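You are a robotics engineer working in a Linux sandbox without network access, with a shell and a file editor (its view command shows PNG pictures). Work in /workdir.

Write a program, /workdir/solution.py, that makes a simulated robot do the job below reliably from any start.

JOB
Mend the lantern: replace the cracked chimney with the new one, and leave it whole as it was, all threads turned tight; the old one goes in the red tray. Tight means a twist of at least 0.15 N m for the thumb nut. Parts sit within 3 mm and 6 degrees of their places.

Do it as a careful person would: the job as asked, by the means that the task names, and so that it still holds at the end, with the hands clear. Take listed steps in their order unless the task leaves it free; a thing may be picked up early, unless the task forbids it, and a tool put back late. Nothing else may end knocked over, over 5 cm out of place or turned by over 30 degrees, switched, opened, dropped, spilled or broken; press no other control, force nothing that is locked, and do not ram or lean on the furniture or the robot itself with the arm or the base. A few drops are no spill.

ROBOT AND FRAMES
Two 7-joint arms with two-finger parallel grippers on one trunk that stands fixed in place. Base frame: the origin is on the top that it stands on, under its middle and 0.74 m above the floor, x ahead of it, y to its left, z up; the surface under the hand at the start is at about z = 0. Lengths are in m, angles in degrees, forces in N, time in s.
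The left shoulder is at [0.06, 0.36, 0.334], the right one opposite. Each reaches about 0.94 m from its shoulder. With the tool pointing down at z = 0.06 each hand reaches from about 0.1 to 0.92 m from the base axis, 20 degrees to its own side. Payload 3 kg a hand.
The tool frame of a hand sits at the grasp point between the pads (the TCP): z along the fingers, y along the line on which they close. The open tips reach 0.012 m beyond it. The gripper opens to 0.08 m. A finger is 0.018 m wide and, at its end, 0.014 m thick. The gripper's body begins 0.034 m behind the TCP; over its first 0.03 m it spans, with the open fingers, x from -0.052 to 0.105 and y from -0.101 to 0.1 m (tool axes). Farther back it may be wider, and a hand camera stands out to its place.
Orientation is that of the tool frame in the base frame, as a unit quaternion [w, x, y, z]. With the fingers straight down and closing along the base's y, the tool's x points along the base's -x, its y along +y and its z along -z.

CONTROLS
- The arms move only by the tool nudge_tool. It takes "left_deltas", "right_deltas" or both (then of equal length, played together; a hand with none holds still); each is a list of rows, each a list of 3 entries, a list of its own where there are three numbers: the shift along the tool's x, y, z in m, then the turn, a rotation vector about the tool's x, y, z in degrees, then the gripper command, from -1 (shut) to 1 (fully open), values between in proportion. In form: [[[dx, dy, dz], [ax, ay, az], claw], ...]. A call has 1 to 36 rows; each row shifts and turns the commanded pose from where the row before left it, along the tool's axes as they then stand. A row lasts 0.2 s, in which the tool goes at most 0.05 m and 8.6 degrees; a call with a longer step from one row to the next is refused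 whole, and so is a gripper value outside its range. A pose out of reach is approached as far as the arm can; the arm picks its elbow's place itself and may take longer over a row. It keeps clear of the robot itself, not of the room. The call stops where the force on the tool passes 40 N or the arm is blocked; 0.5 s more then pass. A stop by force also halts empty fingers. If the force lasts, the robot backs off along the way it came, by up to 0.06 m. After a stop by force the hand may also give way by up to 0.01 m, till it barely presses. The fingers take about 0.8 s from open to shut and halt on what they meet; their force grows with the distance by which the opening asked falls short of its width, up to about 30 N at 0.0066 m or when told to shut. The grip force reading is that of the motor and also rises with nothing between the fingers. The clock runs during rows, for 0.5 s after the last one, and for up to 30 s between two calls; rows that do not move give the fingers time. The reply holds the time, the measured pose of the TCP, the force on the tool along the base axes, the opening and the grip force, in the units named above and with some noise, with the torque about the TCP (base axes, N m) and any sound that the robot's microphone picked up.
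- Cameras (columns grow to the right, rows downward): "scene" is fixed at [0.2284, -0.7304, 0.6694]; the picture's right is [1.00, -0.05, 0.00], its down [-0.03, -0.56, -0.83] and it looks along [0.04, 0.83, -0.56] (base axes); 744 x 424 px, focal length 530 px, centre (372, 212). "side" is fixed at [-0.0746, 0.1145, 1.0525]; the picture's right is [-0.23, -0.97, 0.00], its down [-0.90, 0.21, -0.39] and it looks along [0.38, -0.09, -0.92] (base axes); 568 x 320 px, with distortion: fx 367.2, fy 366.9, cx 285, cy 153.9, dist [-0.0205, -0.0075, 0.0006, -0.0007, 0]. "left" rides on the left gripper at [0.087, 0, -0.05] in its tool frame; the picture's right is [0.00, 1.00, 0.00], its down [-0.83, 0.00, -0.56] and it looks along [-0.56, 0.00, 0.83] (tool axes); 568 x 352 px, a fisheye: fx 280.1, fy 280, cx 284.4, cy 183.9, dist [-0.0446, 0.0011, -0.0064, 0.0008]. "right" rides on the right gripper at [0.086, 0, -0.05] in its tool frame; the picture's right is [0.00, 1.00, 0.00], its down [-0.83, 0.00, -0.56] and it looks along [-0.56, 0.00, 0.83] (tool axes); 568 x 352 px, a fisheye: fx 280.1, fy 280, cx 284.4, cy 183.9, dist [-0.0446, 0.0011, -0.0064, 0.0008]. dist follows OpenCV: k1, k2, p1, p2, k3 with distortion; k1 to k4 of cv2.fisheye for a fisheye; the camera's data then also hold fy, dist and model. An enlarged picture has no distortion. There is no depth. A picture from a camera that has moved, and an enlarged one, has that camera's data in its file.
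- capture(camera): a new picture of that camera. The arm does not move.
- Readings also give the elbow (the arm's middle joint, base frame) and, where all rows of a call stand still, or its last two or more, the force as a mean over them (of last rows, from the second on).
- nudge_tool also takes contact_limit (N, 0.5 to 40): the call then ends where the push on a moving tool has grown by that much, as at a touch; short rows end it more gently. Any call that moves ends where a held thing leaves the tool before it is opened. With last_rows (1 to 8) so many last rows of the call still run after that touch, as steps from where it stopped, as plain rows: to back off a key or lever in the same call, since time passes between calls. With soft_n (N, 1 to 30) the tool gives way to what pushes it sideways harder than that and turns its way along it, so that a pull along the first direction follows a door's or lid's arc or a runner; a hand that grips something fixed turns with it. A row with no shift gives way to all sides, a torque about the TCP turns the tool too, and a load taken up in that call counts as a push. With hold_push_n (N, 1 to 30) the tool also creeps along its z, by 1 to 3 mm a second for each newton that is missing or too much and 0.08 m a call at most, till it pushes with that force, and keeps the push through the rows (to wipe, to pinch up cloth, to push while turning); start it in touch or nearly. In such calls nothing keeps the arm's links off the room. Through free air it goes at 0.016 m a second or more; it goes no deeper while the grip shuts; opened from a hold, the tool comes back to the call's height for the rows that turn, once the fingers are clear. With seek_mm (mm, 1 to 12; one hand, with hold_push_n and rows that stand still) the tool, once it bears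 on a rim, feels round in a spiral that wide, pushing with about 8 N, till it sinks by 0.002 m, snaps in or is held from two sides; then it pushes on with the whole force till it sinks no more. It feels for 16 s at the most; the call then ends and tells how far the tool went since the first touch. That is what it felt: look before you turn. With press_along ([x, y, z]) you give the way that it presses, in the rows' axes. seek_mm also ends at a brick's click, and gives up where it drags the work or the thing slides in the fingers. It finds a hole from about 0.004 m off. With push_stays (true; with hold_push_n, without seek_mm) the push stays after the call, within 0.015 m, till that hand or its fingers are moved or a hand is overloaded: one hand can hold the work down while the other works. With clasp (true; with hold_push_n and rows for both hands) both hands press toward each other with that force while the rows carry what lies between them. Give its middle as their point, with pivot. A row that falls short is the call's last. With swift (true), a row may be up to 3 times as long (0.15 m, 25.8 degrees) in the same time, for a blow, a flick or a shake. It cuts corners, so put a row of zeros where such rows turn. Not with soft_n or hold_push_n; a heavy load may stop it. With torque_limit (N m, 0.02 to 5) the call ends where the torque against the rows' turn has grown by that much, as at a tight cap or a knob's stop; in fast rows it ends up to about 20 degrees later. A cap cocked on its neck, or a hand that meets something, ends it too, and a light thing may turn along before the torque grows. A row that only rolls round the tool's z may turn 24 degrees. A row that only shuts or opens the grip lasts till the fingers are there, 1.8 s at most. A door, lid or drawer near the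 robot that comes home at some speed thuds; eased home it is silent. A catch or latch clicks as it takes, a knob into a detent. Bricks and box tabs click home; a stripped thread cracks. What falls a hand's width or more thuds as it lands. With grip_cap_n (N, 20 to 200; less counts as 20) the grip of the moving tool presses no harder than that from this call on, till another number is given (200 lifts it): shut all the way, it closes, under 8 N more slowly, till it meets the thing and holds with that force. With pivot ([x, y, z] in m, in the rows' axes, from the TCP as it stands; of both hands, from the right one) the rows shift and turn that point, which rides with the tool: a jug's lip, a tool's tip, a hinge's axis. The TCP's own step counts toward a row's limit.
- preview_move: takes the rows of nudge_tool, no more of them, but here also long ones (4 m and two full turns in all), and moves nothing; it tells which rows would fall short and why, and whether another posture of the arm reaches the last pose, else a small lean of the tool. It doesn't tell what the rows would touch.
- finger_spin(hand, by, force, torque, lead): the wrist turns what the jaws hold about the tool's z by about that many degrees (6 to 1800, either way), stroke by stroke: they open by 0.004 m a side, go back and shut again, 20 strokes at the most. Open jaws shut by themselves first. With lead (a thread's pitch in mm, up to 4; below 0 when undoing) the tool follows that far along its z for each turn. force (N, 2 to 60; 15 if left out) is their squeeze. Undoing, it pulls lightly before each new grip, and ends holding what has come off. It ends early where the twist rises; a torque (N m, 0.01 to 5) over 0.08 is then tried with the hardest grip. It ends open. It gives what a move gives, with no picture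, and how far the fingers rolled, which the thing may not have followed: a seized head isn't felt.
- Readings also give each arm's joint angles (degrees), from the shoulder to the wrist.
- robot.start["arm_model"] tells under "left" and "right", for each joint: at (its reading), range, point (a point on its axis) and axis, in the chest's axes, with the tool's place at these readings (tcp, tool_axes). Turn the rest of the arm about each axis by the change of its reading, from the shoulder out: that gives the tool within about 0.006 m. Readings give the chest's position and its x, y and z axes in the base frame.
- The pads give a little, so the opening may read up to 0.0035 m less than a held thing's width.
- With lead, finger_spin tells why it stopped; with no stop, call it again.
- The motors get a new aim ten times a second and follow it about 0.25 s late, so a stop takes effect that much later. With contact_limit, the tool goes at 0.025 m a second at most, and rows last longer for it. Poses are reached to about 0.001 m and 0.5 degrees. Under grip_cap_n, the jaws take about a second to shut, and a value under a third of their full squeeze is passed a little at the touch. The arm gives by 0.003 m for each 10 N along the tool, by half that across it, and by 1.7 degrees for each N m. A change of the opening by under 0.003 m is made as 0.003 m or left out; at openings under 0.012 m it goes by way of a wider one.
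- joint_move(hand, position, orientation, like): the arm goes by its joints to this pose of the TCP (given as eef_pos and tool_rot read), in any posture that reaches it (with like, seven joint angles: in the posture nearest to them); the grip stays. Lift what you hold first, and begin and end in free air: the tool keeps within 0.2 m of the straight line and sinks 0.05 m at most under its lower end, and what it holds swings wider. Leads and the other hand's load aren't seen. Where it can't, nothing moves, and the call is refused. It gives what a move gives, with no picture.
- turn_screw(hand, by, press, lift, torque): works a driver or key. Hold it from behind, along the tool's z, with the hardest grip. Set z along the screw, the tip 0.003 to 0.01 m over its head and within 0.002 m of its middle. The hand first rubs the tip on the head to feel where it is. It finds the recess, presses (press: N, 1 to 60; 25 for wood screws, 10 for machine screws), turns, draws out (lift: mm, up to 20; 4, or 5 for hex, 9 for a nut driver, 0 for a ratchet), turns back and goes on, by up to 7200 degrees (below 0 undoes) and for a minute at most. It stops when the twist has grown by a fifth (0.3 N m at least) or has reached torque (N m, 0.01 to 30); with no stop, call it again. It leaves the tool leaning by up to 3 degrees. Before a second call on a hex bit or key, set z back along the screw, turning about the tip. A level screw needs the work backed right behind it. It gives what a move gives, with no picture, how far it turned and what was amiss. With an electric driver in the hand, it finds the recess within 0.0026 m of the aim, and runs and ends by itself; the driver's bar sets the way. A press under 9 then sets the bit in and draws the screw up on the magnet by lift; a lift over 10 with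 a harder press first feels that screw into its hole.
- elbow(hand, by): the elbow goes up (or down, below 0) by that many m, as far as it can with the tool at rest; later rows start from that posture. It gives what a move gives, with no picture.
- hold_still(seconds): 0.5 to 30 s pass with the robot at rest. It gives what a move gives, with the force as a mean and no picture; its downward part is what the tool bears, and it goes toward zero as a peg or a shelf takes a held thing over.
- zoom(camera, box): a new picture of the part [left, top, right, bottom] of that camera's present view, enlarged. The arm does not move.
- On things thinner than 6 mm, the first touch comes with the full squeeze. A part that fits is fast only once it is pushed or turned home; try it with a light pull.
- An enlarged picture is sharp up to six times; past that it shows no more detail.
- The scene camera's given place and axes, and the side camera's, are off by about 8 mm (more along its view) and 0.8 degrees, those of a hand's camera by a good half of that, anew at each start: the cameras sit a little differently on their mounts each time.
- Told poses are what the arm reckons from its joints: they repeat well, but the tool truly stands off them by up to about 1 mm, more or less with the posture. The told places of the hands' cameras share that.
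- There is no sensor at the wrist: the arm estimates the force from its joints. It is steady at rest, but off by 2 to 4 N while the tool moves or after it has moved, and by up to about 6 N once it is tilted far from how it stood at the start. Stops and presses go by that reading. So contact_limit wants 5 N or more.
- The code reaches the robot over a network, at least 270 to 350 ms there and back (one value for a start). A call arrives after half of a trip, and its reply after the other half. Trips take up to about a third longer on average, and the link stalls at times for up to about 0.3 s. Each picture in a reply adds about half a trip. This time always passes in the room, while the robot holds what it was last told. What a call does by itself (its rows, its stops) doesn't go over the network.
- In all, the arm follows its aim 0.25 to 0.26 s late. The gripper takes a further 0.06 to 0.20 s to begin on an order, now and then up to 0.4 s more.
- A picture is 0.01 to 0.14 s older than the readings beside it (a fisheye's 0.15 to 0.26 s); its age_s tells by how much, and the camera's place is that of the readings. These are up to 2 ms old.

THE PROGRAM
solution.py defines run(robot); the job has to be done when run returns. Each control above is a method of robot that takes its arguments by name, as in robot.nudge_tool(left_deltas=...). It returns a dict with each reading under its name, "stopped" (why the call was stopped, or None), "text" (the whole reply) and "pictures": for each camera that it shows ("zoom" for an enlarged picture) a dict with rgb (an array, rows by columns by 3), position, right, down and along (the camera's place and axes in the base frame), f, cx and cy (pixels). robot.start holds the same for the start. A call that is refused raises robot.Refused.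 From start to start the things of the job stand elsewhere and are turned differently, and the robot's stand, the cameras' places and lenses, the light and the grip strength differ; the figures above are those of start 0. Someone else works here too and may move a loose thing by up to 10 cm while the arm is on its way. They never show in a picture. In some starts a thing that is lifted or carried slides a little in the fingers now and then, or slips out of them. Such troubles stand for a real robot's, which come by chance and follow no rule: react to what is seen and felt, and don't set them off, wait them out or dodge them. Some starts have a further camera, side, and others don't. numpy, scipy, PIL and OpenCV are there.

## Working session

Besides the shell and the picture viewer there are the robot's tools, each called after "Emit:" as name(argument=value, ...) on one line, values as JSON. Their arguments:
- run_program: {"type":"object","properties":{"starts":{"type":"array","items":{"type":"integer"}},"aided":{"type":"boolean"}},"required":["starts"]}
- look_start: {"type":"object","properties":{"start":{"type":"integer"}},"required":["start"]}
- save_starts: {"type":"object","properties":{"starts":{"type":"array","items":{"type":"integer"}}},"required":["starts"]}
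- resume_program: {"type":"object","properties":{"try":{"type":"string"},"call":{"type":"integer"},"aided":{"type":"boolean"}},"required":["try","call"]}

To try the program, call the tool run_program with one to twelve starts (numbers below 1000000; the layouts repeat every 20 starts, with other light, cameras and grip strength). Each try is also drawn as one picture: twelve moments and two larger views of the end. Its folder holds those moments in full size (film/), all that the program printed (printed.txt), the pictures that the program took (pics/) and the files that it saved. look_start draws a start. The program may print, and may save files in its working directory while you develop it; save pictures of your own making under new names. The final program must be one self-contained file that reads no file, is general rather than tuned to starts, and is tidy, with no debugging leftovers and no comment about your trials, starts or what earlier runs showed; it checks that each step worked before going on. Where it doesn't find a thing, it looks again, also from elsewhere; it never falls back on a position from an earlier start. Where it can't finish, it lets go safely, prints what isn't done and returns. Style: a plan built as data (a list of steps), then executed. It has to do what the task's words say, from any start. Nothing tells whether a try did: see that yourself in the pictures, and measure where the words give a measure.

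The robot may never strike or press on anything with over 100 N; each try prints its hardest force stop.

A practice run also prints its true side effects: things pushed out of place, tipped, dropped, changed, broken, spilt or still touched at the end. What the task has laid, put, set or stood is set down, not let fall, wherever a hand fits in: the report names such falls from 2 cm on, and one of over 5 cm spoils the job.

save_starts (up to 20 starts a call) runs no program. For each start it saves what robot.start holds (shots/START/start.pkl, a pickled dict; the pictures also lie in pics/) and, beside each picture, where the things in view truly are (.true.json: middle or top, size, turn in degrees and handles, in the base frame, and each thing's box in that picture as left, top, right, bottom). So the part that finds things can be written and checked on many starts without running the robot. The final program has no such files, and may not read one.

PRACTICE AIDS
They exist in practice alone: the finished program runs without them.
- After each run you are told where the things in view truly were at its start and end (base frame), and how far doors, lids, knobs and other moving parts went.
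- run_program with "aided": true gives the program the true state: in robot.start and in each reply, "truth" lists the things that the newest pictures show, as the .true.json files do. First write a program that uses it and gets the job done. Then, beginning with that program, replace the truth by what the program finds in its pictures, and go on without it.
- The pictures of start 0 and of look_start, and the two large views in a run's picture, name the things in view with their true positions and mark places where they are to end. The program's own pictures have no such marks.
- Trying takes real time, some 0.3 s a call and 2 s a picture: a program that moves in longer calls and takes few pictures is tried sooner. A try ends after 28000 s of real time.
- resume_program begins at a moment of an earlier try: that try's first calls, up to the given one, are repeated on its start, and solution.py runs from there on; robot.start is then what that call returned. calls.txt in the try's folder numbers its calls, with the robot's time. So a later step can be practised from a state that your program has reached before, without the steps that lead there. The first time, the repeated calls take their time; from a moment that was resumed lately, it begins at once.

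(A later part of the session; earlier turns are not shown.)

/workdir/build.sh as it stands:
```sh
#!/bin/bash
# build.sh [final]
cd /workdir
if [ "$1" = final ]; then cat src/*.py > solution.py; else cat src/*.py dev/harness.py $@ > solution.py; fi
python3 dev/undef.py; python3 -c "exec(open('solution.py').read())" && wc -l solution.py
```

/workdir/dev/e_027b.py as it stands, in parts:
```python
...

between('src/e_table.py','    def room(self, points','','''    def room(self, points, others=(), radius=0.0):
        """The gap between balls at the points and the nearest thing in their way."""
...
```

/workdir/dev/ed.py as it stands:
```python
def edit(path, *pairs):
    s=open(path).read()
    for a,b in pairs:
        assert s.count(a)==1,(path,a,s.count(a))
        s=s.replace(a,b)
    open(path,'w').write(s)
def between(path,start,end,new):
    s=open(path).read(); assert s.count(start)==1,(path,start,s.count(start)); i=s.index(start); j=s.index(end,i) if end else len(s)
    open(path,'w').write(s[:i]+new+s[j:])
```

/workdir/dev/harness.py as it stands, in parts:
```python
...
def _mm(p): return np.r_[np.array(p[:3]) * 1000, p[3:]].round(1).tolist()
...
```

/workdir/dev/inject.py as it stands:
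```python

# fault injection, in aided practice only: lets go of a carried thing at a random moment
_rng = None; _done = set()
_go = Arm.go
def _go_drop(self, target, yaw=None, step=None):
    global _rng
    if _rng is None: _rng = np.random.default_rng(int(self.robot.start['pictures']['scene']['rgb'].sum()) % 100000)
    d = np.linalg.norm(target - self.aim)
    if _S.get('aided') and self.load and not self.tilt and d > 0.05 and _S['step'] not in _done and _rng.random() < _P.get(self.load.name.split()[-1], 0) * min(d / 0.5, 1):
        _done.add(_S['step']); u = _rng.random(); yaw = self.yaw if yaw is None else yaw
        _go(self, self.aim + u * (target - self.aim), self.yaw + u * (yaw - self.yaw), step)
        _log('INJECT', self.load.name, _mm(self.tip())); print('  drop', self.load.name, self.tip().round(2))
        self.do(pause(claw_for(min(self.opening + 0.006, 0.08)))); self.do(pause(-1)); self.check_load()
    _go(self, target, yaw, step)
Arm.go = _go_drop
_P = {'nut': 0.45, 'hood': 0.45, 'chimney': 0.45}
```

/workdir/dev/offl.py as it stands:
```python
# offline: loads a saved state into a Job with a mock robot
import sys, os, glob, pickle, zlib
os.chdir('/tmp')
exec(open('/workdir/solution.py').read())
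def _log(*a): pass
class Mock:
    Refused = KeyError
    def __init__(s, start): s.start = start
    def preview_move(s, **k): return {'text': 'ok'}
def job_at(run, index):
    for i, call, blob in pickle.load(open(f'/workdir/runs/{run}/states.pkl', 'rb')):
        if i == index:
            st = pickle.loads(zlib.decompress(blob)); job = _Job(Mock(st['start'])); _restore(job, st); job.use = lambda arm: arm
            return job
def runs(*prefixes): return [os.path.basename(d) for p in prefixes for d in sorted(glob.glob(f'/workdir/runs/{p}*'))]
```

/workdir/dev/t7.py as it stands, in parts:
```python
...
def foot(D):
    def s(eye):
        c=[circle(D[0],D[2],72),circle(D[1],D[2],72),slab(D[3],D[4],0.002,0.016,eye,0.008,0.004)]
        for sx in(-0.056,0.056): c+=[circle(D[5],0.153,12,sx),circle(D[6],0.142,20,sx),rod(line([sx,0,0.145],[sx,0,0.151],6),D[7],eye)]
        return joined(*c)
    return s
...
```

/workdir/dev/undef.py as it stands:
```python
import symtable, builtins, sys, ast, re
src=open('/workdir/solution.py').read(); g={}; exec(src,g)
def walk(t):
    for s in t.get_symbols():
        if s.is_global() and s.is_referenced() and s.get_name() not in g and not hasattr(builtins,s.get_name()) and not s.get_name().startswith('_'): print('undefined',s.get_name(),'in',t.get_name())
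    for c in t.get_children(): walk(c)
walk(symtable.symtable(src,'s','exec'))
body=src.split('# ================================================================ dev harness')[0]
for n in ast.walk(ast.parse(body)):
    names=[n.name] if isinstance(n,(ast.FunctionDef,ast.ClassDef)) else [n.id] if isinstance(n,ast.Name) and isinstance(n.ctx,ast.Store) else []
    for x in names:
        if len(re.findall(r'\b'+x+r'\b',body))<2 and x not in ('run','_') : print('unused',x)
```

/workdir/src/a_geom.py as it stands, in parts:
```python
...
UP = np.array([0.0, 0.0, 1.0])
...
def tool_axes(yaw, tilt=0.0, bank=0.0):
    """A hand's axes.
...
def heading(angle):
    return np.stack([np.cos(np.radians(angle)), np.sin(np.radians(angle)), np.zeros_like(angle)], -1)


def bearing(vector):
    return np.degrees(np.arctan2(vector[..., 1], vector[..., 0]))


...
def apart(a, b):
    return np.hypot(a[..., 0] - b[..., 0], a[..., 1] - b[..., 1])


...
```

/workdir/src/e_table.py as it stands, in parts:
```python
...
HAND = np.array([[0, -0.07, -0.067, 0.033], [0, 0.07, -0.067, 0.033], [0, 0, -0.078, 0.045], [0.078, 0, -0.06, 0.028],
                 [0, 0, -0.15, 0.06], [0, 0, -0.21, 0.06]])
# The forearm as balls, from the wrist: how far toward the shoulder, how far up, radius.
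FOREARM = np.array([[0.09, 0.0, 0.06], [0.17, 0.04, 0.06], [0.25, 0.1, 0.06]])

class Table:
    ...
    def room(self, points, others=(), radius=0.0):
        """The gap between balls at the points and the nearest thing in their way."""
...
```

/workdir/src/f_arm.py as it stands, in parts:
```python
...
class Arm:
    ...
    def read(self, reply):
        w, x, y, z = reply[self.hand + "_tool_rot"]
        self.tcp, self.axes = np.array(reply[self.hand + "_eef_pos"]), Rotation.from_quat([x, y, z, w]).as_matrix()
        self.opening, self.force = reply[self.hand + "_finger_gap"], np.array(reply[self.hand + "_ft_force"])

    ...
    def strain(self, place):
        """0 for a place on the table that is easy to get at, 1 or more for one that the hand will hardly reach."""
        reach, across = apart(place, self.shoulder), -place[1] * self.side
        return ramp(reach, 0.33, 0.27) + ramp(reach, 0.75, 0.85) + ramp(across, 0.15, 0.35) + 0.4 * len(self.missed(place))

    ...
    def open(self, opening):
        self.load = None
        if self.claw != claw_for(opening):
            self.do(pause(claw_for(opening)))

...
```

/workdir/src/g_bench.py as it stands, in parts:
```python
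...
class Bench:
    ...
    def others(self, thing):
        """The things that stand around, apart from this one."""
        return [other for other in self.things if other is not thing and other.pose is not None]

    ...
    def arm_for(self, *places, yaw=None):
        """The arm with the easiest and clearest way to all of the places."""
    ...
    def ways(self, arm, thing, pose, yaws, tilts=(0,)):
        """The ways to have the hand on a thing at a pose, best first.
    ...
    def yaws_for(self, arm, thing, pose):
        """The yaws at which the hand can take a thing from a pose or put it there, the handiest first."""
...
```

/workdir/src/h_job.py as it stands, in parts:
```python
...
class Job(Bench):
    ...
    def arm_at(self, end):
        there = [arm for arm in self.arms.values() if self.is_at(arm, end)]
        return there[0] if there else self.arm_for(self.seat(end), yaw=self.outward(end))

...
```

```bash
cd /workdir && cat > dev/o2.py <<'EOF'
exec(open('/workdir/dev/offl.py').read())
seen=set()
for run in runs('025','022','026'):
    lay=int(run.split('start')[1])%20
    if lay in seen or job_at(run,13) is None: continue
    seen.add(lay)
    for i,e in ((11,0),(13,1),(9,None)):
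        j=job_at(run,i)
        if e is None: arm=j.arm_for(j.new.pose,j.foot.pose,j.foot.pose); th=j.new
        else: arm=j.arm_at(e); th=j.nuts[e]
        way=j.ways(arm,th,th.pose,j.yaws_for(arm,th,th.pose))[0]
        if way.merit>0.015 and arm.strain(way.point)<0.2: continue
        axes=tool_axes(way.yaw); hand=way.point+HAND[:,:3]@axes.T; wrist=hand[-1:]; back=heading(bearing(arm.shoulder-wrist)); pts=np.vstack([hand,wrist+FOREARM[:,:1]*back+FOREARM[:,1:2]*UP]); rad=np.r_[HAND[:,3],FOREARM[:,2]]
        print(run,lay,th.name,arm.hand,'at',_mm(th.pose)[:2],'foot',_mm(j.foot.pose)[:2],f'merit {way.merit*1000:.0f} strain {arm.strain(way.point):.2f}')
        print('     tall',(j.table.room(pts,(),rad)*1000).astype(int),' all',(j.table.room(pts,[o for o in j.others(th) if apart(o.pose,th.pose)>0.04],rad)*1000).astype(int))
EOF
python3 dev/o2.py
```

```text
025_start40 0 first thumb nut right at [451.6, -429.8] foot [209.0, 37.2] merit 6 strain 0.00
     tall [ 58 123  87  57  72  72  86  77   5]  all [ 58 123  87  57  72  72  86  77   5]
025_start40 0 second thumb nut left at [429.8, 449.2] foot [208.1, 37.7] merit -5 strain 0.00
     tall [167  48  95  72  80  80  97  64  -5]  all [55 48 95 72 80 80 56 64 -5]
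025_start40 0 new chimney right at [342.5, -267.5] foot [208.9, 37.7] merit 34 strain 0.55
     tall [ 92 147 126 147 111 111  78  33  94]  all [ 92 147 126 131 111 111  78  33  94]
025_start43 3 first thumb nut right at [481.2, -409.5] foot [326.9, 22.8] merit 10 strain 0.00
     tall [ 72 182 115  84 100 100 111  83   9]  all [ 72 182 115  84 100 100 111  83   9]
025_start43 3 new chimney right at [357.5, -257.5] foot [326.8, 21.9] merit 34 strain 0.26
     tall [173 169 190 146 175 175  88  33  94]  all [133 138 134 134 158 158  88  33  94]
025_start44 4 new chimney left at [305.0, -210.0] foot [307.2, 39.7] merit 40 strain 0.30
     tall [162 122 156 115 141 141 136 149 167]  all [119 122 118 103 134 134 111 149 167]
025_start45 5 first thumb nut right at [760.1, -359.9] foot [471.4, 142.6] merit -5 strain 0.00
     tall [ 47 120  85  36  70  70  60  25  -5]  all [ 47 120  85  36  70  70  60  25  -5]
025_start46 6 first thumb nut right at [359.3, 210.7] foot [500.0, 105.3] merit 28 strain 0.30
     tall [230 138 194 145 179 179 200 144  90]  all [ 49  52  50 144  38  38  47  85  90]
025_start46 6 second thumb nut left at [470.7, 299.3] foot [500.0, 105.6] merit 5 strain 0.00
     tall [159  85 107  61  92  92  77  65   5]  all [51 85 75 61 76 76 77 65  5]
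025_start47 7 first thumb nut right at [319.3, -89.3] foot [181.5, 45.2] merit 13 strain 0.00
     tall [ 87 178 145 171 130 130 160  83  12]  all [ 87  30  60 136  60  60  74  83  12]
025_start47 7 new chimney left at [332.5, -315.0] foot [181.1, 45.1] merit 40 strain 0.83
     tall [131 183 170 154 155 155 157 168 139]  all [131 143 164 131 155 155 157 151 139]
025_start48 8 second thumb nut left at [430.8, 430.1] foot [245.7, 54.9] merit 6 strain 0.00
     tall [184  69 114  87  99  99 114  83   5]  all [ 55  69 113  87  98  98  50  75   5]
025_start48 8 new chimney left at [335.0, -280.0] foot [245.8, 53.8] merit 40 strain 0.65
     tall [137 114 147 110 132 132 140 162 154]  all [137 114 147 110 132 132 139 151 154]
025_start49 9 second thumb nut left at [410.8, 449.8] foot [274.2, 18.6] merit -5 strain 0.00
     tall [154  54 106  82  91  91 113  56  -5]  all [ 56  54 106  82  91  91  59  56  -5]
025_start49 9 new chimney right at [342.5, -225.0] foot [274.1, 17.3] merit 34 strain 0.28
     tall [155 171 169 172 154 154 101  33  94]  all [133 119 130 131 129 129 101  33  94]
025_start50 10 second thumb nut left at [441.9, 411.1] foot [288.7, 13.9] merit 8 strain 0.00
     tall [155 100 143 113 128 128 138  79   7]  all [ 64 100 122 113 107 107  61  76   7]
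025_start50 10 new chimney right at [347.5, -290.0] foot [288.0, 14.4] merit 34 strain 0.57
     tall [171 146 178 149 163 163  73  33  94]  all [133 145 133 131 163 163  73  33  94]
025_start51 11 new chimney right at [345.0, -307.5] foot [253.0, -15.9] merit 34 strain 0.67
     tall [165 158 181 150 166 166  86  34  94]  all [165 131 171 150 166 166  86  34  94]
022_start33 13 first thumb nut right at [771.1, -328.0] foot [456.1, 124.0] merit -5 strain 0.00
     tall [ 24 134  78  66  63  63  87  20  -5]  all [ 24 134  78  66  63  63  87  20  -5]
022_start34 14 first thumb nut right at [600.3, 40.2] foot [458.0, 111.1] merit -7 strain 0.00
     tall [230 135 169 132 154 154  70   9  -5]  all [11  3 37 82 27 27 18  9 -5]
022_start39 19 new chimney right at [397.5, 117.5] foot [511.0, -115.0] merit -6 strain 0.00
     tall [123  -3  45  65  30  30  -6  33  94]  all [123  -3  45  65  30  30  -6  33  94]
```

```bash
cd /workdir && python3 - <<'EOF'
import sys; sys.path.insert(0,'dev')
from ed import *
edit('src/e_table.py', ("[0.17, 0.04, 0.06], [0.25, 0.1, 0.06]])", "[0.17, 0.04, 0.06]])"))
EOF
./build.sh >/dev/null; python3 dev/o1.py
```

```text
 0 | nutspot 48 d20 | hoodspot 50 46 | old l m40 y-16 | tray l m29 y0 | new r m7 y0 | hood l m40 y-1 | nut r m40 y0 | nut l m40 y0
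 1 | nutspot 50 d21 | hoodspot 50 50 | old r m6 y-56 | tray r m15 y0 | new l m34 y0 | hood l m40 y0 | nut r m40 y0 | nut l m40 y0
 2 | nutspot 52 d20 | hoodspot 50 53 | old r m40 y16 | tray r m29 y0 | new l m30 y0 | hood l m40 y14 | nut r m39 y-20 | nut l m40 y0
 3 | nutspot 53 d43 | hoodspot 40 51 | old r m40 y28 | tray r m40 y0 | new r m21 y0 | hood r m40 y-15 | nut r m40 y0 | nut l m40 y0
 4 | nutspot 50 d37 | hoodspot 46 40 | old r m39 y-78 | tray r m40 y0 | new l m25 y0 | hood l m40 y90 | nut r m40 y0 | nut l m40 y0
 5 | nutspot 37 d20 | hoodspot 1 0 | old r m40 y29 | tray r m29 y0 | new l m40 y0 | hood l m40 y-1 | nut r m25 y0 | nut l m40 y0
 6 | nutspot 29 d19 | hoodspot 50 -10 | old l m40 y17 | tray l m40 y0 | new l m40 y0 | hood l m40 y-0 | nut r m13 y-120 | nut l m40 y0
 7 | nutspot 50 d19 | hoodspot 28 50 | old r m40 y7 | tray r m40 y0 | new l m-1 y0 | hood r m40 y-0 | nut r m38 y20 | nut l m40 y0
 8 | nutspot 50 d51 | hoodspot 50 -10 | old l m40 y-34 | tray l m29 y0 | new l m7 y0 | hood l m40 y-1 | nut r m40 y0 | nut l m40 y0
 9 | nutspot 50 d38 | hoodspot 45 50 | old l m40 y-11 | tray l m29 y0 | new r m20 y0 | hood r m40 y-15 | nut r m40 y0 | nut l m40 y0
10 | nutspot 55 d44 | hoodspot 50 -10 | old r m40 y-7 | tray r m40 y0 | new r m6 y0 | hood l m40 y-0 | nut r m31 y-100 | nut l m40 y0
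11 | nutspot 54 d47 | hoodspot 46 16 | old r m40 y-6 | tray r m40 y0 | new r m0 y0 | hood l m40 y90 | nut r m40 y0 | nut l m40 y0
12 | nutspot 50 d21 | hoodspot 37 53 | old r m40 y31 | tray r m29 y0 | new l m23 y0 | hood r m40 y-0 | nut r m40 y0 | nut l m40 y0
13 | nutspot 28 d19 | hoodspot 29 -10 | old r m40 y23 | tray r m29 y0 | new l m40 y0 | hood l m40 y-0 | nut r m20 y0 | nut l m40 y0
14 | nutspot 37 d22 | hoodspot 10 -0 | old l m40 y9 | tray l m40 y0 | new l m39 y0 | hood l m22 y-0 | nut r m5 y40 | nut l m40 y0
15 | nutspot 51 d20 | hoodspot 41 50 | old r m40 y11 | tray r m29 y0 | new l m34 y0 | hood r m40 y-1 | nut r m40 y0 | nut l m40 y0
17 | nutspot 50 d20 | hoodspot 50 40 | old r m40 y-4 | tray r m18 y0 | new l m34 y0 | hood l m40 y-0 | nut r m40 y0 | nut l m39 y-20
19 | nutspot 52 d23 | hoodspot 52 51 | old r m40 y12 | tray r m40 y0 | new r m-6 y0 | hood l m40 y-0 | nut r m40 y0 | nut l m40 y0
18 | nutspot 54 d22 | hoodspot 53 55 | old r m31 y-29 | tray r m27 y0 | new l m34 y0 | hood l m40 y-0 | nut r m40 y0 | nut l m40 y0
```

```bash
cd /workdir && ./build.sh dev/inject.py
```

```text
undefined colour in top
undefined z in top
undefined n in top
undefined v in top
1733 solution.py
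```

Emit:
run_program(starts=[52,54,55,56,57,60,62,63,53,58,59,61], aided=true)

```text
start 52: the program ran to its end; ended at 1304 s after 639 calls; force stops 0; side effects: none; picture: runs/028_start52/film.png
truly, at the start (base frame, m): lantern foot middle [0.505, -0.111, 0.077], turned 71.0 degrees; new chimney middle [0.411, 0.19, 0.067], turned 97.0 degrees; lantern hood middle [0.505, -0.111, 0.179], turned 71.0 degrees; thumb nut middle [0.487, -0.164, 0.153], turned 71.0 degrees; thumb nut middle [0.524, -0.058, 0.153], turned 71.0 degrees; cracked chimney middle [0.505, -0.111, 0.08], turned 71.0 degrees; red tray top [0.378, -0.378, 0.005], turned 105.0 degrees; red tray middle [0.378, -0.378, 0.015], turned 105.0 degrees; spares tray middle [0.445, 0.164, 0.006], turned 97.0 degrees
truly, at the end (base frame, m): lantern foot middle [0.505, -0.11, 0.077], turned 71.0 degrees; new chimney middle [0.506, -0.11, 0.08], turned 94.0 degrees; lantern hood middle [0.506, -0.11, 0.179], turned 71.0 degrees; thumb nut middle [0.487, -0.163, 0.153], turned 151.0 degrees; thumb nut middle [0.523, -0.057, 0.153], turned 115.0 degrees; cracked chimney middle [0.379, -0.377, 0.067], turned 9.0 degrees; red tray top [0.378, -0.378, 0.005], turned 105.0 degrees
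  drop first thumb nut [ 0.53 -0.22  0.29]
lay the first thumb nut aside: the first thumb nut has left the fingers
  drop hood [0.65 0.2  0.24]
take off the hood and lay it aside: the hood has left the fingers
  drop cracked chimney [ 0.38 -0.37  0.19]
stand the cracked chimney in the red tray: the cracked chimney has left the fingers
  drop first thumb nut [ 0.69 -0.22  0.07]
start the first thumb nut on its stud: the first thumb nut has left the fingers
The lantern is mended.

start 54: the program ran to its end; ended at 805 s after 377 calls; force stops 0; side effects: none; picture: runs/028_start54/film.png
truly, at the start (base frame, m): lantern foot middle [0.459, 0.113, 0.077], turned 146.0 degrees; new chimney middle [0.195, -0.018, 0.067], turned -173.0 degrees; lantern hood middle [0.459, 0.113, 0.179], turned 146.0 degrees; thumb nut middle [0.505, 0.081, 0.153], turned 146.0 degrees; thumb nut middle [0.412, 0.144, 0.153], turned 146.0 degrees; cracked chimney middle [0.459, 0.113, 0.08], turned 146.0 degrees; red tray top [0.742, 0.04, 0.005], turned 159.0 degrees; lantern leaflet middle [0.38, -0.245, 0.133], turned 177.0 degrees; red tray middle [0.742, 0.04, 0.015], turned 159.0 degrees
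truly, at the end (base frame, m): lantern foot middle [0.458, 0.112, 0.077], turned 146.0 degrees; new chimney middle [0.459, 0.112, 0.08], turned -147.0 degrees; lantern hood middle [0.58, 0.248, 0.017], turned 122.0 degrees; thumb nut middle [0.57, 0.28, 0.007], turned -6.0 degrees; thumb nut middle [0.24, 0.179, 0.007], turned 162.0 degrees; cracked chimney middle [0.743, 0.036, 0.067], turned 145.0 degrees; red tray top [0.742, 0.04, 0.005], turned 159.0 degrees
  drop hood [0.46 0.12 0.24]
put the hood back on: the hood has left the fingers
put the hood back on: the left hand does not get to its place: stopped in row 1 (left hand): the force on the tool changed by as much as was asked; the commanded pose now lies on the row's line, as far along as the tool got
put the hood back on: the left hand does not get to its place: stopped in row 2 (left hand): the force on the tool changed by as much as was asked; the commanded pose now lies on the row's line, as far along as the tool got
put the hood back on: the left hand does not get to its place: stopped in row 2 (left hand): the force on the tool changed by as much as was asked; the commanded pose now lies on the row's line, as far along as the tool got
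put the hood back on: the left hand does not get to its place: stopped in row 2 (left hand): the force on the tool changed by as much as was asked; the commanded pose now lies on the row's line, as far along as the tool got
Not done: put the hood back on; start the first thumb nut on its stud; screw the first thumb nut down; start the second thumb nut on its stud; screw the second thumb nut down; turn the second thumb nut tight; turn the first thumb nut tight; see that the cracked chimney is in the red tray; take the hands clear.

start 55: the program ran to its end; ended at 1665 s after 818 calls; force stops 0; side effects: none; picture: runs/028_start55/film.png
truly, at the start (base frame, m): lantern foot middle [0.507, -0.029, 0.077], turned 56.0 degrees; new chimney middle [0.406, 0.222, 0.067], turned 83.0 degrees; lantern hood middle [0.507, -0.029, 0.179], turned 56.0 degrees; thumb nut middle [0.475, -0.076, 0.153], turned 56.0 degrees; thumb nut middle [0.538, 0.017, 0.153], turned 56.0 degrees; cracked chimney middle [0.507, -0.029, 0.08], turned 56.0 degrees; red tray top [0.423, -0.334, 0.005], turned 107.0 degrees; spares tray middle [0.432, 0.188, 0.006], turned 83.0 degrees; red tray middle [0.423, -0.334, 0.015], turned 107.0 degrees
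truly, at the end (base frame, m): lantern foot middle [0.506, -0.026, 0.077], turned 55.0 degrees; new chimney middle [0.507, -0.026, 0.08], turned 100.0 degrees; lantern hood middle [0.506, -0.026, 0.179], turned -124.0 degrees; thumb nut middle [0.474, -0.073, 0.153], turned 158.0 degrees; thumb nut middle [0.538, 0.02, 0.153], turned -33.0 degrees; cracked chimney middle [0.423, -0.334, 0.067], turned 16.0 degrees; red tray top [0.423, -0.334, 0.005], turned 107.0 degrees; blender jug middle [0.16, -0.825, 0.438], turned 90.0 degrees; blender speed dial middle [0.252, -0.85, 0.27], turned to 0.0 degrees (shut 0.0, open 120.0); breakfast plate middle [0.405, -0.83, 0.196], turned 180.0 degrees; blender middle [0.16, -0.85, 0.26], turned 90.0 degrees
truly, parts that move: blender speed dial turns from 0 (shut) to 120 (open) degrees: 0 at the start, 0 to 0 on the way, 0 at the end
  drop first thumb nut [0.54 0.02 0.24]
lay the first thumb nut aside: the first thumb nut has left the fingers
  drop second thumb nut [0.51 0.01 0.29]
lay the second thumb nut aside: the second thumb nut has left the fingers
  drop new chimney [0.41 0.22 0.11]
seat the new chimney in the lantern: the new chimney has left the fingers
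put the hood back on: the hood rests 5 mm off its height
  drop hood [ 0.51 -0.04  0.24]
put the hood back on: the hood has left the fingers
  drop first thumb nut [0.64 0.15 0.24]
start the first thumb nut on its stud: the first thumb nut has left the fingers
start the first thumb nut on its stud: the first thumb nut has left the fingers
start the first thumb nut on its stud: the first thumb nut is not seen where it should be
The lantern is mended.

start 56: the program ran to its end; ended at 1081 s after 501 calls; force stops 0; side effects: none; picture: runs/028_start56/film.png
truly, at the start (base frame, m): lantern foot middle [0.209, 0.04, 0.077], turned -76.0 degrees; new chimney middle [0.35, -0.26, 0.067], turned -79.0 degrees; lantern hood middle [0.209, 0.04, 0.179], turned -76.0 degrees; thumb nut middle [0.196, 0.094, 0.153], turned -76.0 degrees; thumb nut middle [0.222, -0.015, 0.153], turned -76.0 degrees; cracked chimney middle [0.209, 0.04, 0.08], turned -76.0 degrees; red tray top [0.329, 0.277, 0.005], turned -81.0 degrees; lantern leaflet middle [0.595, -0.07, 0.133], turned -86.0 degrees; spares tray middle [0.315, -0.236, 0.006], turned -79.0 degrees
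truly, at the end (base frame, m): lantern foot middle [0.209, 0.039, 0.077], turned -78.0 degrees; new chimney middle [0.209, 0.039, 0.08], turned -6.0 degrees; lantern hood middle [0.209, 0.04, 0.179], turned -78.0 degrees; thumb nut middle [0.177, -0.057, 0.012], turned -21.0 degrees; thumb nut middle [0.401, 0.111, 0.007], turned 175.0 degrees; cracked chimney middle [0.327, 0.28, 0.067], turned 164.0 degrees; red tray top [0.329, 0.277, 0.005], turned -81.0 degrees; blender jug middle [0.59, 0.775, 0.438], turned -90.0 degrees; blender speed dial middle [0.497, 0.8, 0.27], turned to 0.0 degrees (shut 0.0, open 120.0); breakfast plate middle [0.345, 0.78, 0.196], turned 0.0 degrees; blender lid middle [0.59, 0.8, 0.547], turned -90.0 degrees; blender middle [0.59, 0.8, 0.26], turned -90.0 degrees
truly, parts that move: blender speed dial turns from 0 (shut) to 120 (open) degrees: 0 at the start, 0 to 0 on the way, 0 at the end
  drop hood [0.53 0.27 0.24]
take off the hood and lay it aside: the hood has left the fingers
  drop cracked chimney [0.31 0.24 0.19]
stand the cracked chimney in the red tray: the cracked chimney has left the fingers
  drop hood [0.54 0.28 0.1 ]
put the hood back on: the hood has left the fingers
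start the first thumb nut on its stud: the first thumb nut has left the fingers
  drop first thumb nut [ 0.4  -0.27  0.3 ]
start the first thumb nut on its stud: the first thumb nut has left the fingers
start the first thumb nut on its stud: the right hand does not get to its place: stopped in row 1 (right hand): the force on the tool changed by as much as was asked; the commanded pose now lies on the row's line, as far along as the tool got
start the first thumb nut on its stud: the left hand does not get to its place: stopped in row 1 (left hand): the force on the tool changed by as much as was asked; the commanded pose now lies on the row's line, as far along as the tool got
start the first thumb nut on its stud: the right hand does not get to its place: stopped in row 1 (right hand): the force on the tool changed by as much as was asked; the commanded pose now lies on the row's line, as far along as the tool got
Not done: start the first thumb nut on its stud; screw the first thumb nut down; start the second thumb nut on its stud; screw the second thumb nut down; turn the second thumb nut tight; turn the first thumb nut tight; see that the cracked chimney is in the red tray; take the hands clear.

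start 57: the program ran to its end; ended at 1162 s after 562 calls; force stops 0; side effects: none; picture: runs/028_start57/film.png
truly, at the start (base frame, m): lantern foot middle [0.579, 0.01, 0.077], turned 114.0 degrees; new chimney middle [0.419, 0.319, 0.067], turned 76.0 degrees; lantern hood middle [0.579, 0.01, 0.179], turned 114.0 degrees; thumb nut middle [0.602, -0.041, 0.153], turned 114.0 degrees; thumb nut middle [0.557, 0.061, 0.153], turned 114.0 degrees; cracked chimney middle [0.579, 0.01, 0.08], turned 114.0 degrees; red tray top [0.432, -0.233, 0.005], turned 115.0 degrees; red tray middle [0.432, -0.233, 0.015], turned 115.0 degrees; spares tray middle [0.441, 0.283, 0.006], turned 76.0 degrees
truly, at the end (base frame, m): lantern foot middle [0.575, 0.011, 0.077], turned 117.0 degrees; new chimney middle [0.575, 0.01, 0.08], turned 26.0 degrees; lantern hood middle [0.575, 0.01, 0.179], turned 117.0 degrees; thumb nut middle [0.582, 0.205, 0.012], turned -126.0 degrees; thumb nut middle [0.549, 0.06, 0.153], turned -66.0 degrees; cracked chimney middle [0.432, -0.232, 0.067], turned 100.0 degrees; red tray top [0.432, -0.233, 0.005], turned 115.0 degrees; blender speed dial middle [0.253, -0.75, 0.27], turned to 0.0 degrees (shut 0.0, open 120.0); breakfast plate middle [0.405, -0.73, 0.196], turned -180.0 degrees; blender middle [0.16, -0.75, 0.26], turned 90.0 degrees; blender plug middle [0.017, -0.67, 0.28], turned 90.0 degrees; blender cord middle [0.046, -0.686, 0.205]
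truly, parts that move: blender speed dial turns from 0 (shut) to 120 (open) degrees: 0 at the start, 0 to 0 on the way, 0 at the end
  drop new chimney [0.47 0.21 0.19]
seat the new chimney in the lantern: the new chimney has left the fingers
  drop hood [0.68 0.3  0.24]
put the hood back on: the hood has left the fingers
start the second thumb nut on its stud: the second thumb nut is not seen where it should be
  drop second thumb nut [0.6  0.19 0.29]
start the second thumb nut on its stud: the second thumb nut has left the fingers
start the second thumb nut on its stud: the second thumb nut is not seen where it should be
start the second thumb nut on its stud: the second thumb nut is not seen where it should be
start the second thumb nut on its stud: the second thumb nut is not seen where it should be
Not done: start the second thumb nut on its stud; screw the second thumb nut down; turn the second thumb nut tight; turn the first thumb nut tight; see that the cracked chimney is in the red tray; take the hands clear.

start 60: the program ran to its end; ended at 1548 s after 726 calls; force stops 0; side effects: none; picture: runs/028_start60/film.png
truly, at the start (base frame, m): lantern foot middle [0.21, 0.037, 0.077], turned -95.0 degrees; new chimney middle [0.341, -0.267, 0.067], turned -102.0 degrees; lantern hood middle [0.21, 0.037, 0.179], turned -95.0 degrees; thumb nut middle [0.214, 0.092, 0.153], turned -95.0 degrees; thumb nut middle [0.205, -0.019, 0.153], turned -95.0 degrees; cracked chimney middle [0.21, 0.037, 0.08], turned -95.0 degrees; red tray top [0.363, 0.279, 0.005], turned -105.0 degrees; lantern leaflet middle [0.595, -0.075, 0.133], turned -93.0 degrees; red tray middle [0.363, 0.279, 0.015], turned -105.0 degrees
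truly, at the end (base frame, m): lantern foot middle [0.21, 0.037, 0.077], turned -98.0 degrees; new chimney middle [0.211, 0.037, 0.08], turned -126.0 degrees; lantern hood middle [0.211, 0.037, 0.179], turned -98.0 degrees; thumb nut middle [0.218, 0.093, 0.153], turned -118.0 degrees; thumb nut middle [0.203, -0.018, 0.153], turned 22.0 degrees; cracked chimney middle [0.366, 0.277, 0.067], turned -25.0 degrees; red tray top [0.363, 0.279, 0.005], turned -105.0 degrees; breakfast plate middle [0.345, 0.78, 0.196], turned 0.0 degrees
truly, parts that move: blender speed dial turns from 0 (shut) to 120 (open) degrees: 0 at the start, 0 to 0 on the way, 0 at the end
  drop second thumb nut [0.3  0.06 0.29]
lay the second thumb nut aside: the second thumb nut has left the fingers
  drop hood [0.31 0.05 0.29]
put the hood back on: the hood has left the fingers
start the second thumb nut on its stud: the left hand does not get to its place: stopped in row 1 (left hand): the force on the tool changed by as much as was asked; the commanded pose now lies on the row's line, as far along as the tool got
start the second thumb nut on its stud: the left hand does not get to its place: stopped in row 1 (left hand): the force on the tool changed by as much as was asked; the commanded pose now lies on the row's line, as far along as the tool got
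start the second thumb nut on its stud: the right hand does not get to its place: stopped in row 2 (right hand): the force on the tool changed by as much as was asked; the commanded pose now lies on the row's line, as far along as the tool got
The lantern is mended.

start 62: the program ran to its end; ended at 868 s after 393 calls; force stops 0; side effects: lant chimney is still touched; picture: runs/028_start62/film.png
truly, at the start (base frame, m): lantern foot middle [0.575, -0.105, 0.077], turned 57.0 degrees; new chimney middle [0.396, 0.235, 0.067], turned 79.0 degrees; lantern hood middle [0.575, -0.105, 0.179], turned 57.0 degrees; thumb nut middle [0.545, -0.152, 0.153], turned 57.0 degrees; thumb nut middle [0.605, -0.058, 0.153], turned 57.0 degrees; cracked chimney middle [0.575, -0.105, 0.08], turned 57.0 degrees; red tray top [0.385, -0.3, 0.005], turned 87.0 degrees; red tray middle [0.385, -0.3, 0.015], turned 87.0 degrees; spares tray middle [0.42, 0.2, 0.006], turned 79.0 degrees
truly, at the end (base frame, m): lantern foot middle [0.569, -0.103, 0.077], turned 52.0 degrees; new chimney middle [0.75, -0.427, 0.068], turned -63.0 degrees; lantern hood middle [0.642, 0.38, 0.037], turned 137.0 degrees; thumb nut middle [0.597, 0.192, 0.007], turned -68.0 degrees; thumb nut middle [0.591, 0.091, 0.007], turned -28.0 degrees; cracked chimney middle [0.386, -0.301, 0.067], turned 21.0 degrees; red tray top [0.385, -0.3, 0.005], turned 87.0 degrees; red tray middle [0.385, -0.3, 0.015], turned 87.0 degrees
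truly, parts that move: blender speed dial turns from 0 (shut) to 120 (open) degrees: 0 at the start, 0 to 0 on the way, 0 at the end
  drop first thumb nut [ 0.61 -0.05  0.25]
lay the first thumb nut aside: the first thumb nut has left the fingers
  drop second thumb nut [0.62 0.22 0.29]
lay the second thumb nut aside: the second thumb nut has left the fingers
seat the new chimney in the lantern: the left arm was stopped: stopped in row 4 (left hand): the held thing left the tool; the commanded pose is now the measured one
seat the new chimney in the lantern: nothing bears the load
seat the new chimney in the lantern: nothing bears the load
seat the new chimney in the lantern: nothing bears the load
seat the new chimney in the lantern: nothing bears the load
Not done: seat the new chimney in the lantern; put the hood back on; start the first thumb nut on its stud; screw the first thumb nut down; start the second thumb nut on its stud; screw the second thumb nut down; turn the second thumb nut tight; turn the first thumb nut tight; see that the cracked chimney is in the red tray; take the hands clear.

start 63: the program ran to its end; ended at 1271 s after 723 calls; force stops 0; side effects: none; picture: runs/028_start63/film.png
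truly, at the start (base frame, m): lantern foot middle [0.329, 0.024, 0.077], turned -88.0 degrees; new chimney middle [0.362, -0.263, 0.067], turned -97.0 degrees; lantern hood middle [0.329, 0.024, 0.179], turned -88.0 degrees; thumb nut middle [0.327, 0.08, 0.153], turned -88.0 degrees; thumb nut middle [0.331, -0.032, 0.153], turned -88.0 degrees; cracked chimney middle [0.329, 0.024, 0.08], turned -88.0 degrees; red tray top [0.31, 0.281, 0.005], turned -70.0 degrees; lantern leaflet middle [0.609, -0.003, 0.133], turned -76.0 degrees; red tray middle [0.31, 0.281, 0.015], turned -70.0 degrees; blender plug middle [0.733, 0.72, 0.28], turned -90.0 degrees
truly, at the end (base frame, m): lantern foot middle [0.328, 0.023, 0.077], turned -86.0 degrees; new chimney middle [0.362, -0.263, 0.067], turned -97.0 degrees; lantern hood middle [0.448, 0.122, 0.029], turned -48.0 degrees; thumb nut middle [0.516, -0.078, 0.012], turned -79.0 degrees; thumb nut middle [0.499, 0.3, 0.007], turned -3.0 degrees; cracked chimney middle [0.327, 0.023, 0.08], turned -89.0 degrees; red tray top [0.31, 0.281, 0.005], turned -70.0 degrees; blender jug middle [0.59, 0.775, 0.438], turned -90.0 degrees; blender speed dial middle [0.497, 0.8, 0.27], turned to 0.0 degrees (shut 0.0, open 120.0); breakfast plate middle [0.345, 0.78, 0.196], turned 0.0 degrees; blender middle [0.59, 0.8, 0.26], turned -90.0 degrees
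truly, parts that move: blender speed dial turns from 0 (shut) to 120 (open) degrees: 0 at the start, 0 to 0 on the way, 0 at the end
  drop first thumb nut [ 0.39 -0.02  0.29]
lay the first thumb nut aside: the first thumb nut has left the fingers
unscrew the second thumb nut: the left arm was stopped: stopped in row 7 (left hand): the held thing left the tool; the commanded pose is now the measured one
  drop hood [0.35 0.05 0.29]
take off the hood and lay it aside: the hood has left the fingers
take off the hood and lay it aside: the hood is not to be found
take off the hood and lay it aside: the hood is not to be found
take off the hood and lay it aside: the hood is not to be found
take off the hood and lay it aside: the hood is not to be found
Not done: take off the hood and lay it aside; stand the cracked chimney in the red tray; seat the new chimney in the lantern; put the hood back on; start the first thumb nut on its stud; screw the first thumb nut down; start the second thumb nut on its stud; screw the second thumb nut down; turn the second thumb nut tight; turn the first thumb nut tight; see that the cracked chimney is in the red tray; take the hands clear.

start 53: the program ran to its end; ended at 1507 s after 733 calls; force stops 0; side effects: none; picture: runs/028_start53/film.png
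truly, at the start (base frame, m): lantern foot middle [0.456, 0.123, 0.077], turned 156.0 degrees; new chimney middle [0.171, -0.008, 0.067], turned -178.0 degrees; lantern hood middle [0.456, 0.123, 0.179], turned 156.0 degrees; thumb nut middle [0.507, 0.1, 0.153], turned 156.0 degrees; thumb nut middle [0.405, 0.146, 0.153], turned 156.0 degrees; cracked chimney middle [0.456, 0.123, 0.08], turned 156.0 degrees; red tray top [0.73, -0.022, 0.005], turned 179.0 degrees; lantern leaflet middle [0.373, -0.242, 0.133], turned -169.0 degrees; red tray middle [0.73, -0.022, 0.015], turned 179.0 degrees
truly, at the end (base frame, m): lantern foot middle [0.454, 0.119, 0.077], turned 160.0 degrees; new chimney middle [0.455, 0.117, 0.08], turned -116.0 degrees; lantern hood middle [0.455, 0.118, 0.179], turned 160.0 degrees; thumb nut middle [0.507, 0.099, 0.153], turned -124.0 degrees; thumb nut middle [0.402, 0.138, 0.153], turned 94.0 degrees; cracked chimney middle [0.731, -0.017, 0.067], turned -87.0 degrees; red tray top [0.732, -0.015, 0.005], turned 178.0 degrees
  drop hood [0.64 0.19 0.24]
take off the hood and lay it aside: the hood has left the fingers
  drop cracked chimney [ 0.72 -0.02  0.19]
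stand the cracked chimney in the red tray: the cracked chimney has left the fingers
  drop first thumb nut [0.43 0.13 0.29]
start the first thumb nut on its stud: the first thumb nut has left the fingers
The lantern is mended.

start 58: the program ran to its end; ended at 1981 s after 977 calls; force stops 0; side effects: none; picture: runs/028_start58/film.png
truly, at the start (base frame, m): lantern foot middle [0.442, -0.095, 0.077], turned 89.0 degrees; new chimney middle [0.417, 0.23, 0.067], turned 76.0 degrees; lantern hood middle [0.442, -0.095, 0.179], turned 89.0 degrees; thumb nut middle [0.441, -0.151, 0.153], turned 89.0 degrees; thumb nut middle [0.443, -0.039, 0.153], turned 89.0 degrees; cracked chimney middle [0.442, -0.095, 0.08], turned 89.0 degrees; red tray top [0.341, -0.318, 0.005], turned 82.0 degrees; spares tray middle [0.438, 0.194, 0.006], turned 76.0 degrees; red tray middle [0.341, -0.318, 0.015], turned 82.0 degrees
truly, at the end (base frame, m): lantern foot middle [0.435, -0.097, 0.077], turned 81.0 degrees; new chimney middle [0.435, -0.096, 0.08], turned 6.0 degrees; lantern hood middle [0.434, -0.097, 0.179], turned 81.0 degrees; thumb nut middle [0.426, -0.152, 0.153], turned -81.0 degrees; thumb nut middle [0.443, -0.041, 0.153], turned -84.0 degrees; cracked chimney middle [0.341, -0.321, 0.067], turned 89.0 degrees; red tray top [0.341, -0.318, 0.005], turned 82.0 degrees; breakfast plate middle [0.405, -0.83, 0.196], turned 180.0 degrees
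truly, parts that move: blender speed dial turns from 0 (shut) to 120 (open) degrees: 0 at the start, 0 to 0 on the way, 0 at the end
  drop first thumb nut [ 0.45 -0.07  0.29]
lay the first thumb nut aside: the first thumb nut has left the fingers
lay the first thumb nut aside: the first thumb nut is not to be found
  drop second thumb nut [0.63 0.   0.29]
lay the second thumb nut aside: the second thumb nut has left the fingers
  drop hood [0.63 0.33 0.24]
take off the hood and lay it aside: the hood has left the fingers
  drop hood [0.63 0.33 0.03]
put the hood back on: the hood has left the fingers
start the first thumb nut on its stud: the right hand does not get to its place: out of reach
start the first thumb nut on its stud: the first thumb nut is not seen where it should be
  drop first thumb nut [ 0.49 -0.27  0.35]
start the first thumb nut on its stud: the first thumb nut has left the fingers
  drop second thumb nut [ 0.54 -0.04  0.29]
start the second thumb nut on its stud: the second thumb nut has left the fingers
start the second thumb nut on its stud: the left hand does not get to its place: stopped in row 2 (left hand): the arm was blocked (forearm on something outside); the commanded pose is now the measured one
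start the second thumb nut on its stud: the left hand does not get to its place: stopped in row 2 (left hand): the arm was blocked (forearm on something outside); the commanded pose is now the measured one
The lantern is mended.

start 59: the program ran to its end; ended at 1086 s after 534 calls; force stops 0; side effects: none; picture: runs/028_start59/film.png
truly, at the start (base frame, m): lantern foot middle [0.512, -0.117, 0.077], turned 119.0 degrees; new chimney middle [0.412, 0.122, 0.067], turned 90.0 degrees; lantern hood middle [0.512, -0.117, 0.179], turned 119.0 degrees; thumb nut middle [0.539, -0.166, 0.153], turned 119.0 degrees; thumb nut middle [0.485, -0.068, 0.153], turned 119.0 degrees; cracked chimney middle [0.512, -0.117, 0.08], turned 119.0 degrees; red tray top [0.436, -0.351, 0.005], turned 101.0 degrees; red tray middle [0.436, -0.351, 0.015], turned 101.0 degrees; spares tray middle [0.442, 0.092, 0.006], turned 90.0 degrees; lantern leaflet middle [0.214, -0.021, 0.133], turned 87.0 degrees
truly, at the end (base frame, m): lantern foot middle [0.51, -0.116, 0.077], turned 123.0 degrees; new chimney middle [0.511, -0.116, 0.08], turned 126.0 degrees; lantern hood middle [0.51, -0.115, 0.179], turned 123.0 degrees; thumb nut middle [0.59, 0.116, 0.007], turned 58.0 degrees; thumb nut middle [0.48, -0.068, 0.154], turned -61.0 degrees; cracked chimney middle [0.438, -0.35, 0.067], turned 88.0 degrees; red tray top [0.436, -0.351, 0.005], turned 101.0 degrees; spares tray middle [0.442, 0.092, 0.006], turned 90.0 degrees; lantern leaflet middle [0.214, -0.021, 0.133], turned 87.0 degrees
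  drop second thumb nut [ 0.62 -0.02  0.29]
lay the second thumb nut aside: the second thumb nut has left the fingers
  drop cracked chimney [ 0.48 -0.22  0.19]
stand the cracked chimney in the red tray: the cracked chimney has left the fingers
  drop new chimney [0.45 0.02 0.19]
seat the new chimney in the lantern: the new chimney has left the fingers
  drop second thumb nut [0.59 0.11 0.29]
start the second thumb nut on its stud: the second thumb nut has left the fingers
start the second thumb nut on its stud: it found no way there; nothing moved
start the second thumb nut on its stud: it found no way there; nothing moved
start the second thumb nut on its stud: it found no way there; nothing moved
start the second thumb nut on its stud: it found no way there; nothing moved
Not done: start the second thumb nut on its stud; screw the second thumb nut down; turn the second thumb nut tight; turn the first thumb nut tight; see that the cracked chimney is in the red tray; take the hands clear.

start 61: the program ran to its end; ended at 1302 s after 663 calls; force stops 0; side effects: none; picture: runs/028_start61/film.png
truly, at the start (base frame, m): lantern foot middle [0.403, 0.015, 0.077], turned 72.0 degrees; new chimney middle [0.4, 0.274, 0.067], turned 94.0 degrees; lantern hood middle [0.403, 0.015, 0.179], turned 72.0 degrees; thumb nut middle [0.385, -0.039, 0.153], turned 72.0 degrees; thumb nut middle [0.42, 0.068, 0.153], turned 72.0 degrees; cracked chimney middle [0.403, 0.015, 0.08], turned 72.0 degrees; red tray top [0.415, -0.243, 0.005], turned 91.0 degrees; red tray middle [0.415, -0.243, 0.015], turned 91.0 degrees
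truly, at the end (base frame, m): lantern foot middle [0.4, 0.018, 0.077], turned 75.0 degrees; new chimney middle [0.399, 0.018, 0.08], turned 78.0 degrees; lantern hood middle [0.399, 0.017, 0.179], turned 74.0 degrees; thumb nut middle [0.385, -0.036, 0.153], turned -29.0 degrees; thumb nut middle [0.415, 0.072, 0.153], turned 148.0 degrees; cracked chimney middle [0.416, -0.241, 0.067], turned 29.0 degrees; red tray top [0.415, -0.243, 0.005], turned 91.0 degrees; blender jug middle [0.16, -0.775, 0.438], turned 90.0 degrees; blender speed dial middle [0.253, -0.8, 0.27], turned to 0.0 degrees (shut 0.0, open 120.0); breakfast plate middle [0.405, -0.78, 0.196], turned -180.0 degrees; blender middle [0.16, -0.8, 0.26], turned 90.0 degrees; blender plug middle [0.017, -0.72, 0.28], turned 90.0 degrees
truly, parts that move: blender speed dial turns from 0 (shut) to 120 (open) degrees: 0 at the start, 0 to 0 on the way, 0 at the end
  drop new chimney [0.4  0.28 0.04]
seat the new chimney in the lantern: the new chimney has left the fingers
  drop hood [0.61 0.3  0.24]
put the hood back on: the hood has left the fingers
  drop first thumb nut [ 0.59 -0.07  0.06]
start the first thumb nut on its stud: the first thumb nut has left the fingers
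The lantern is mended.
```

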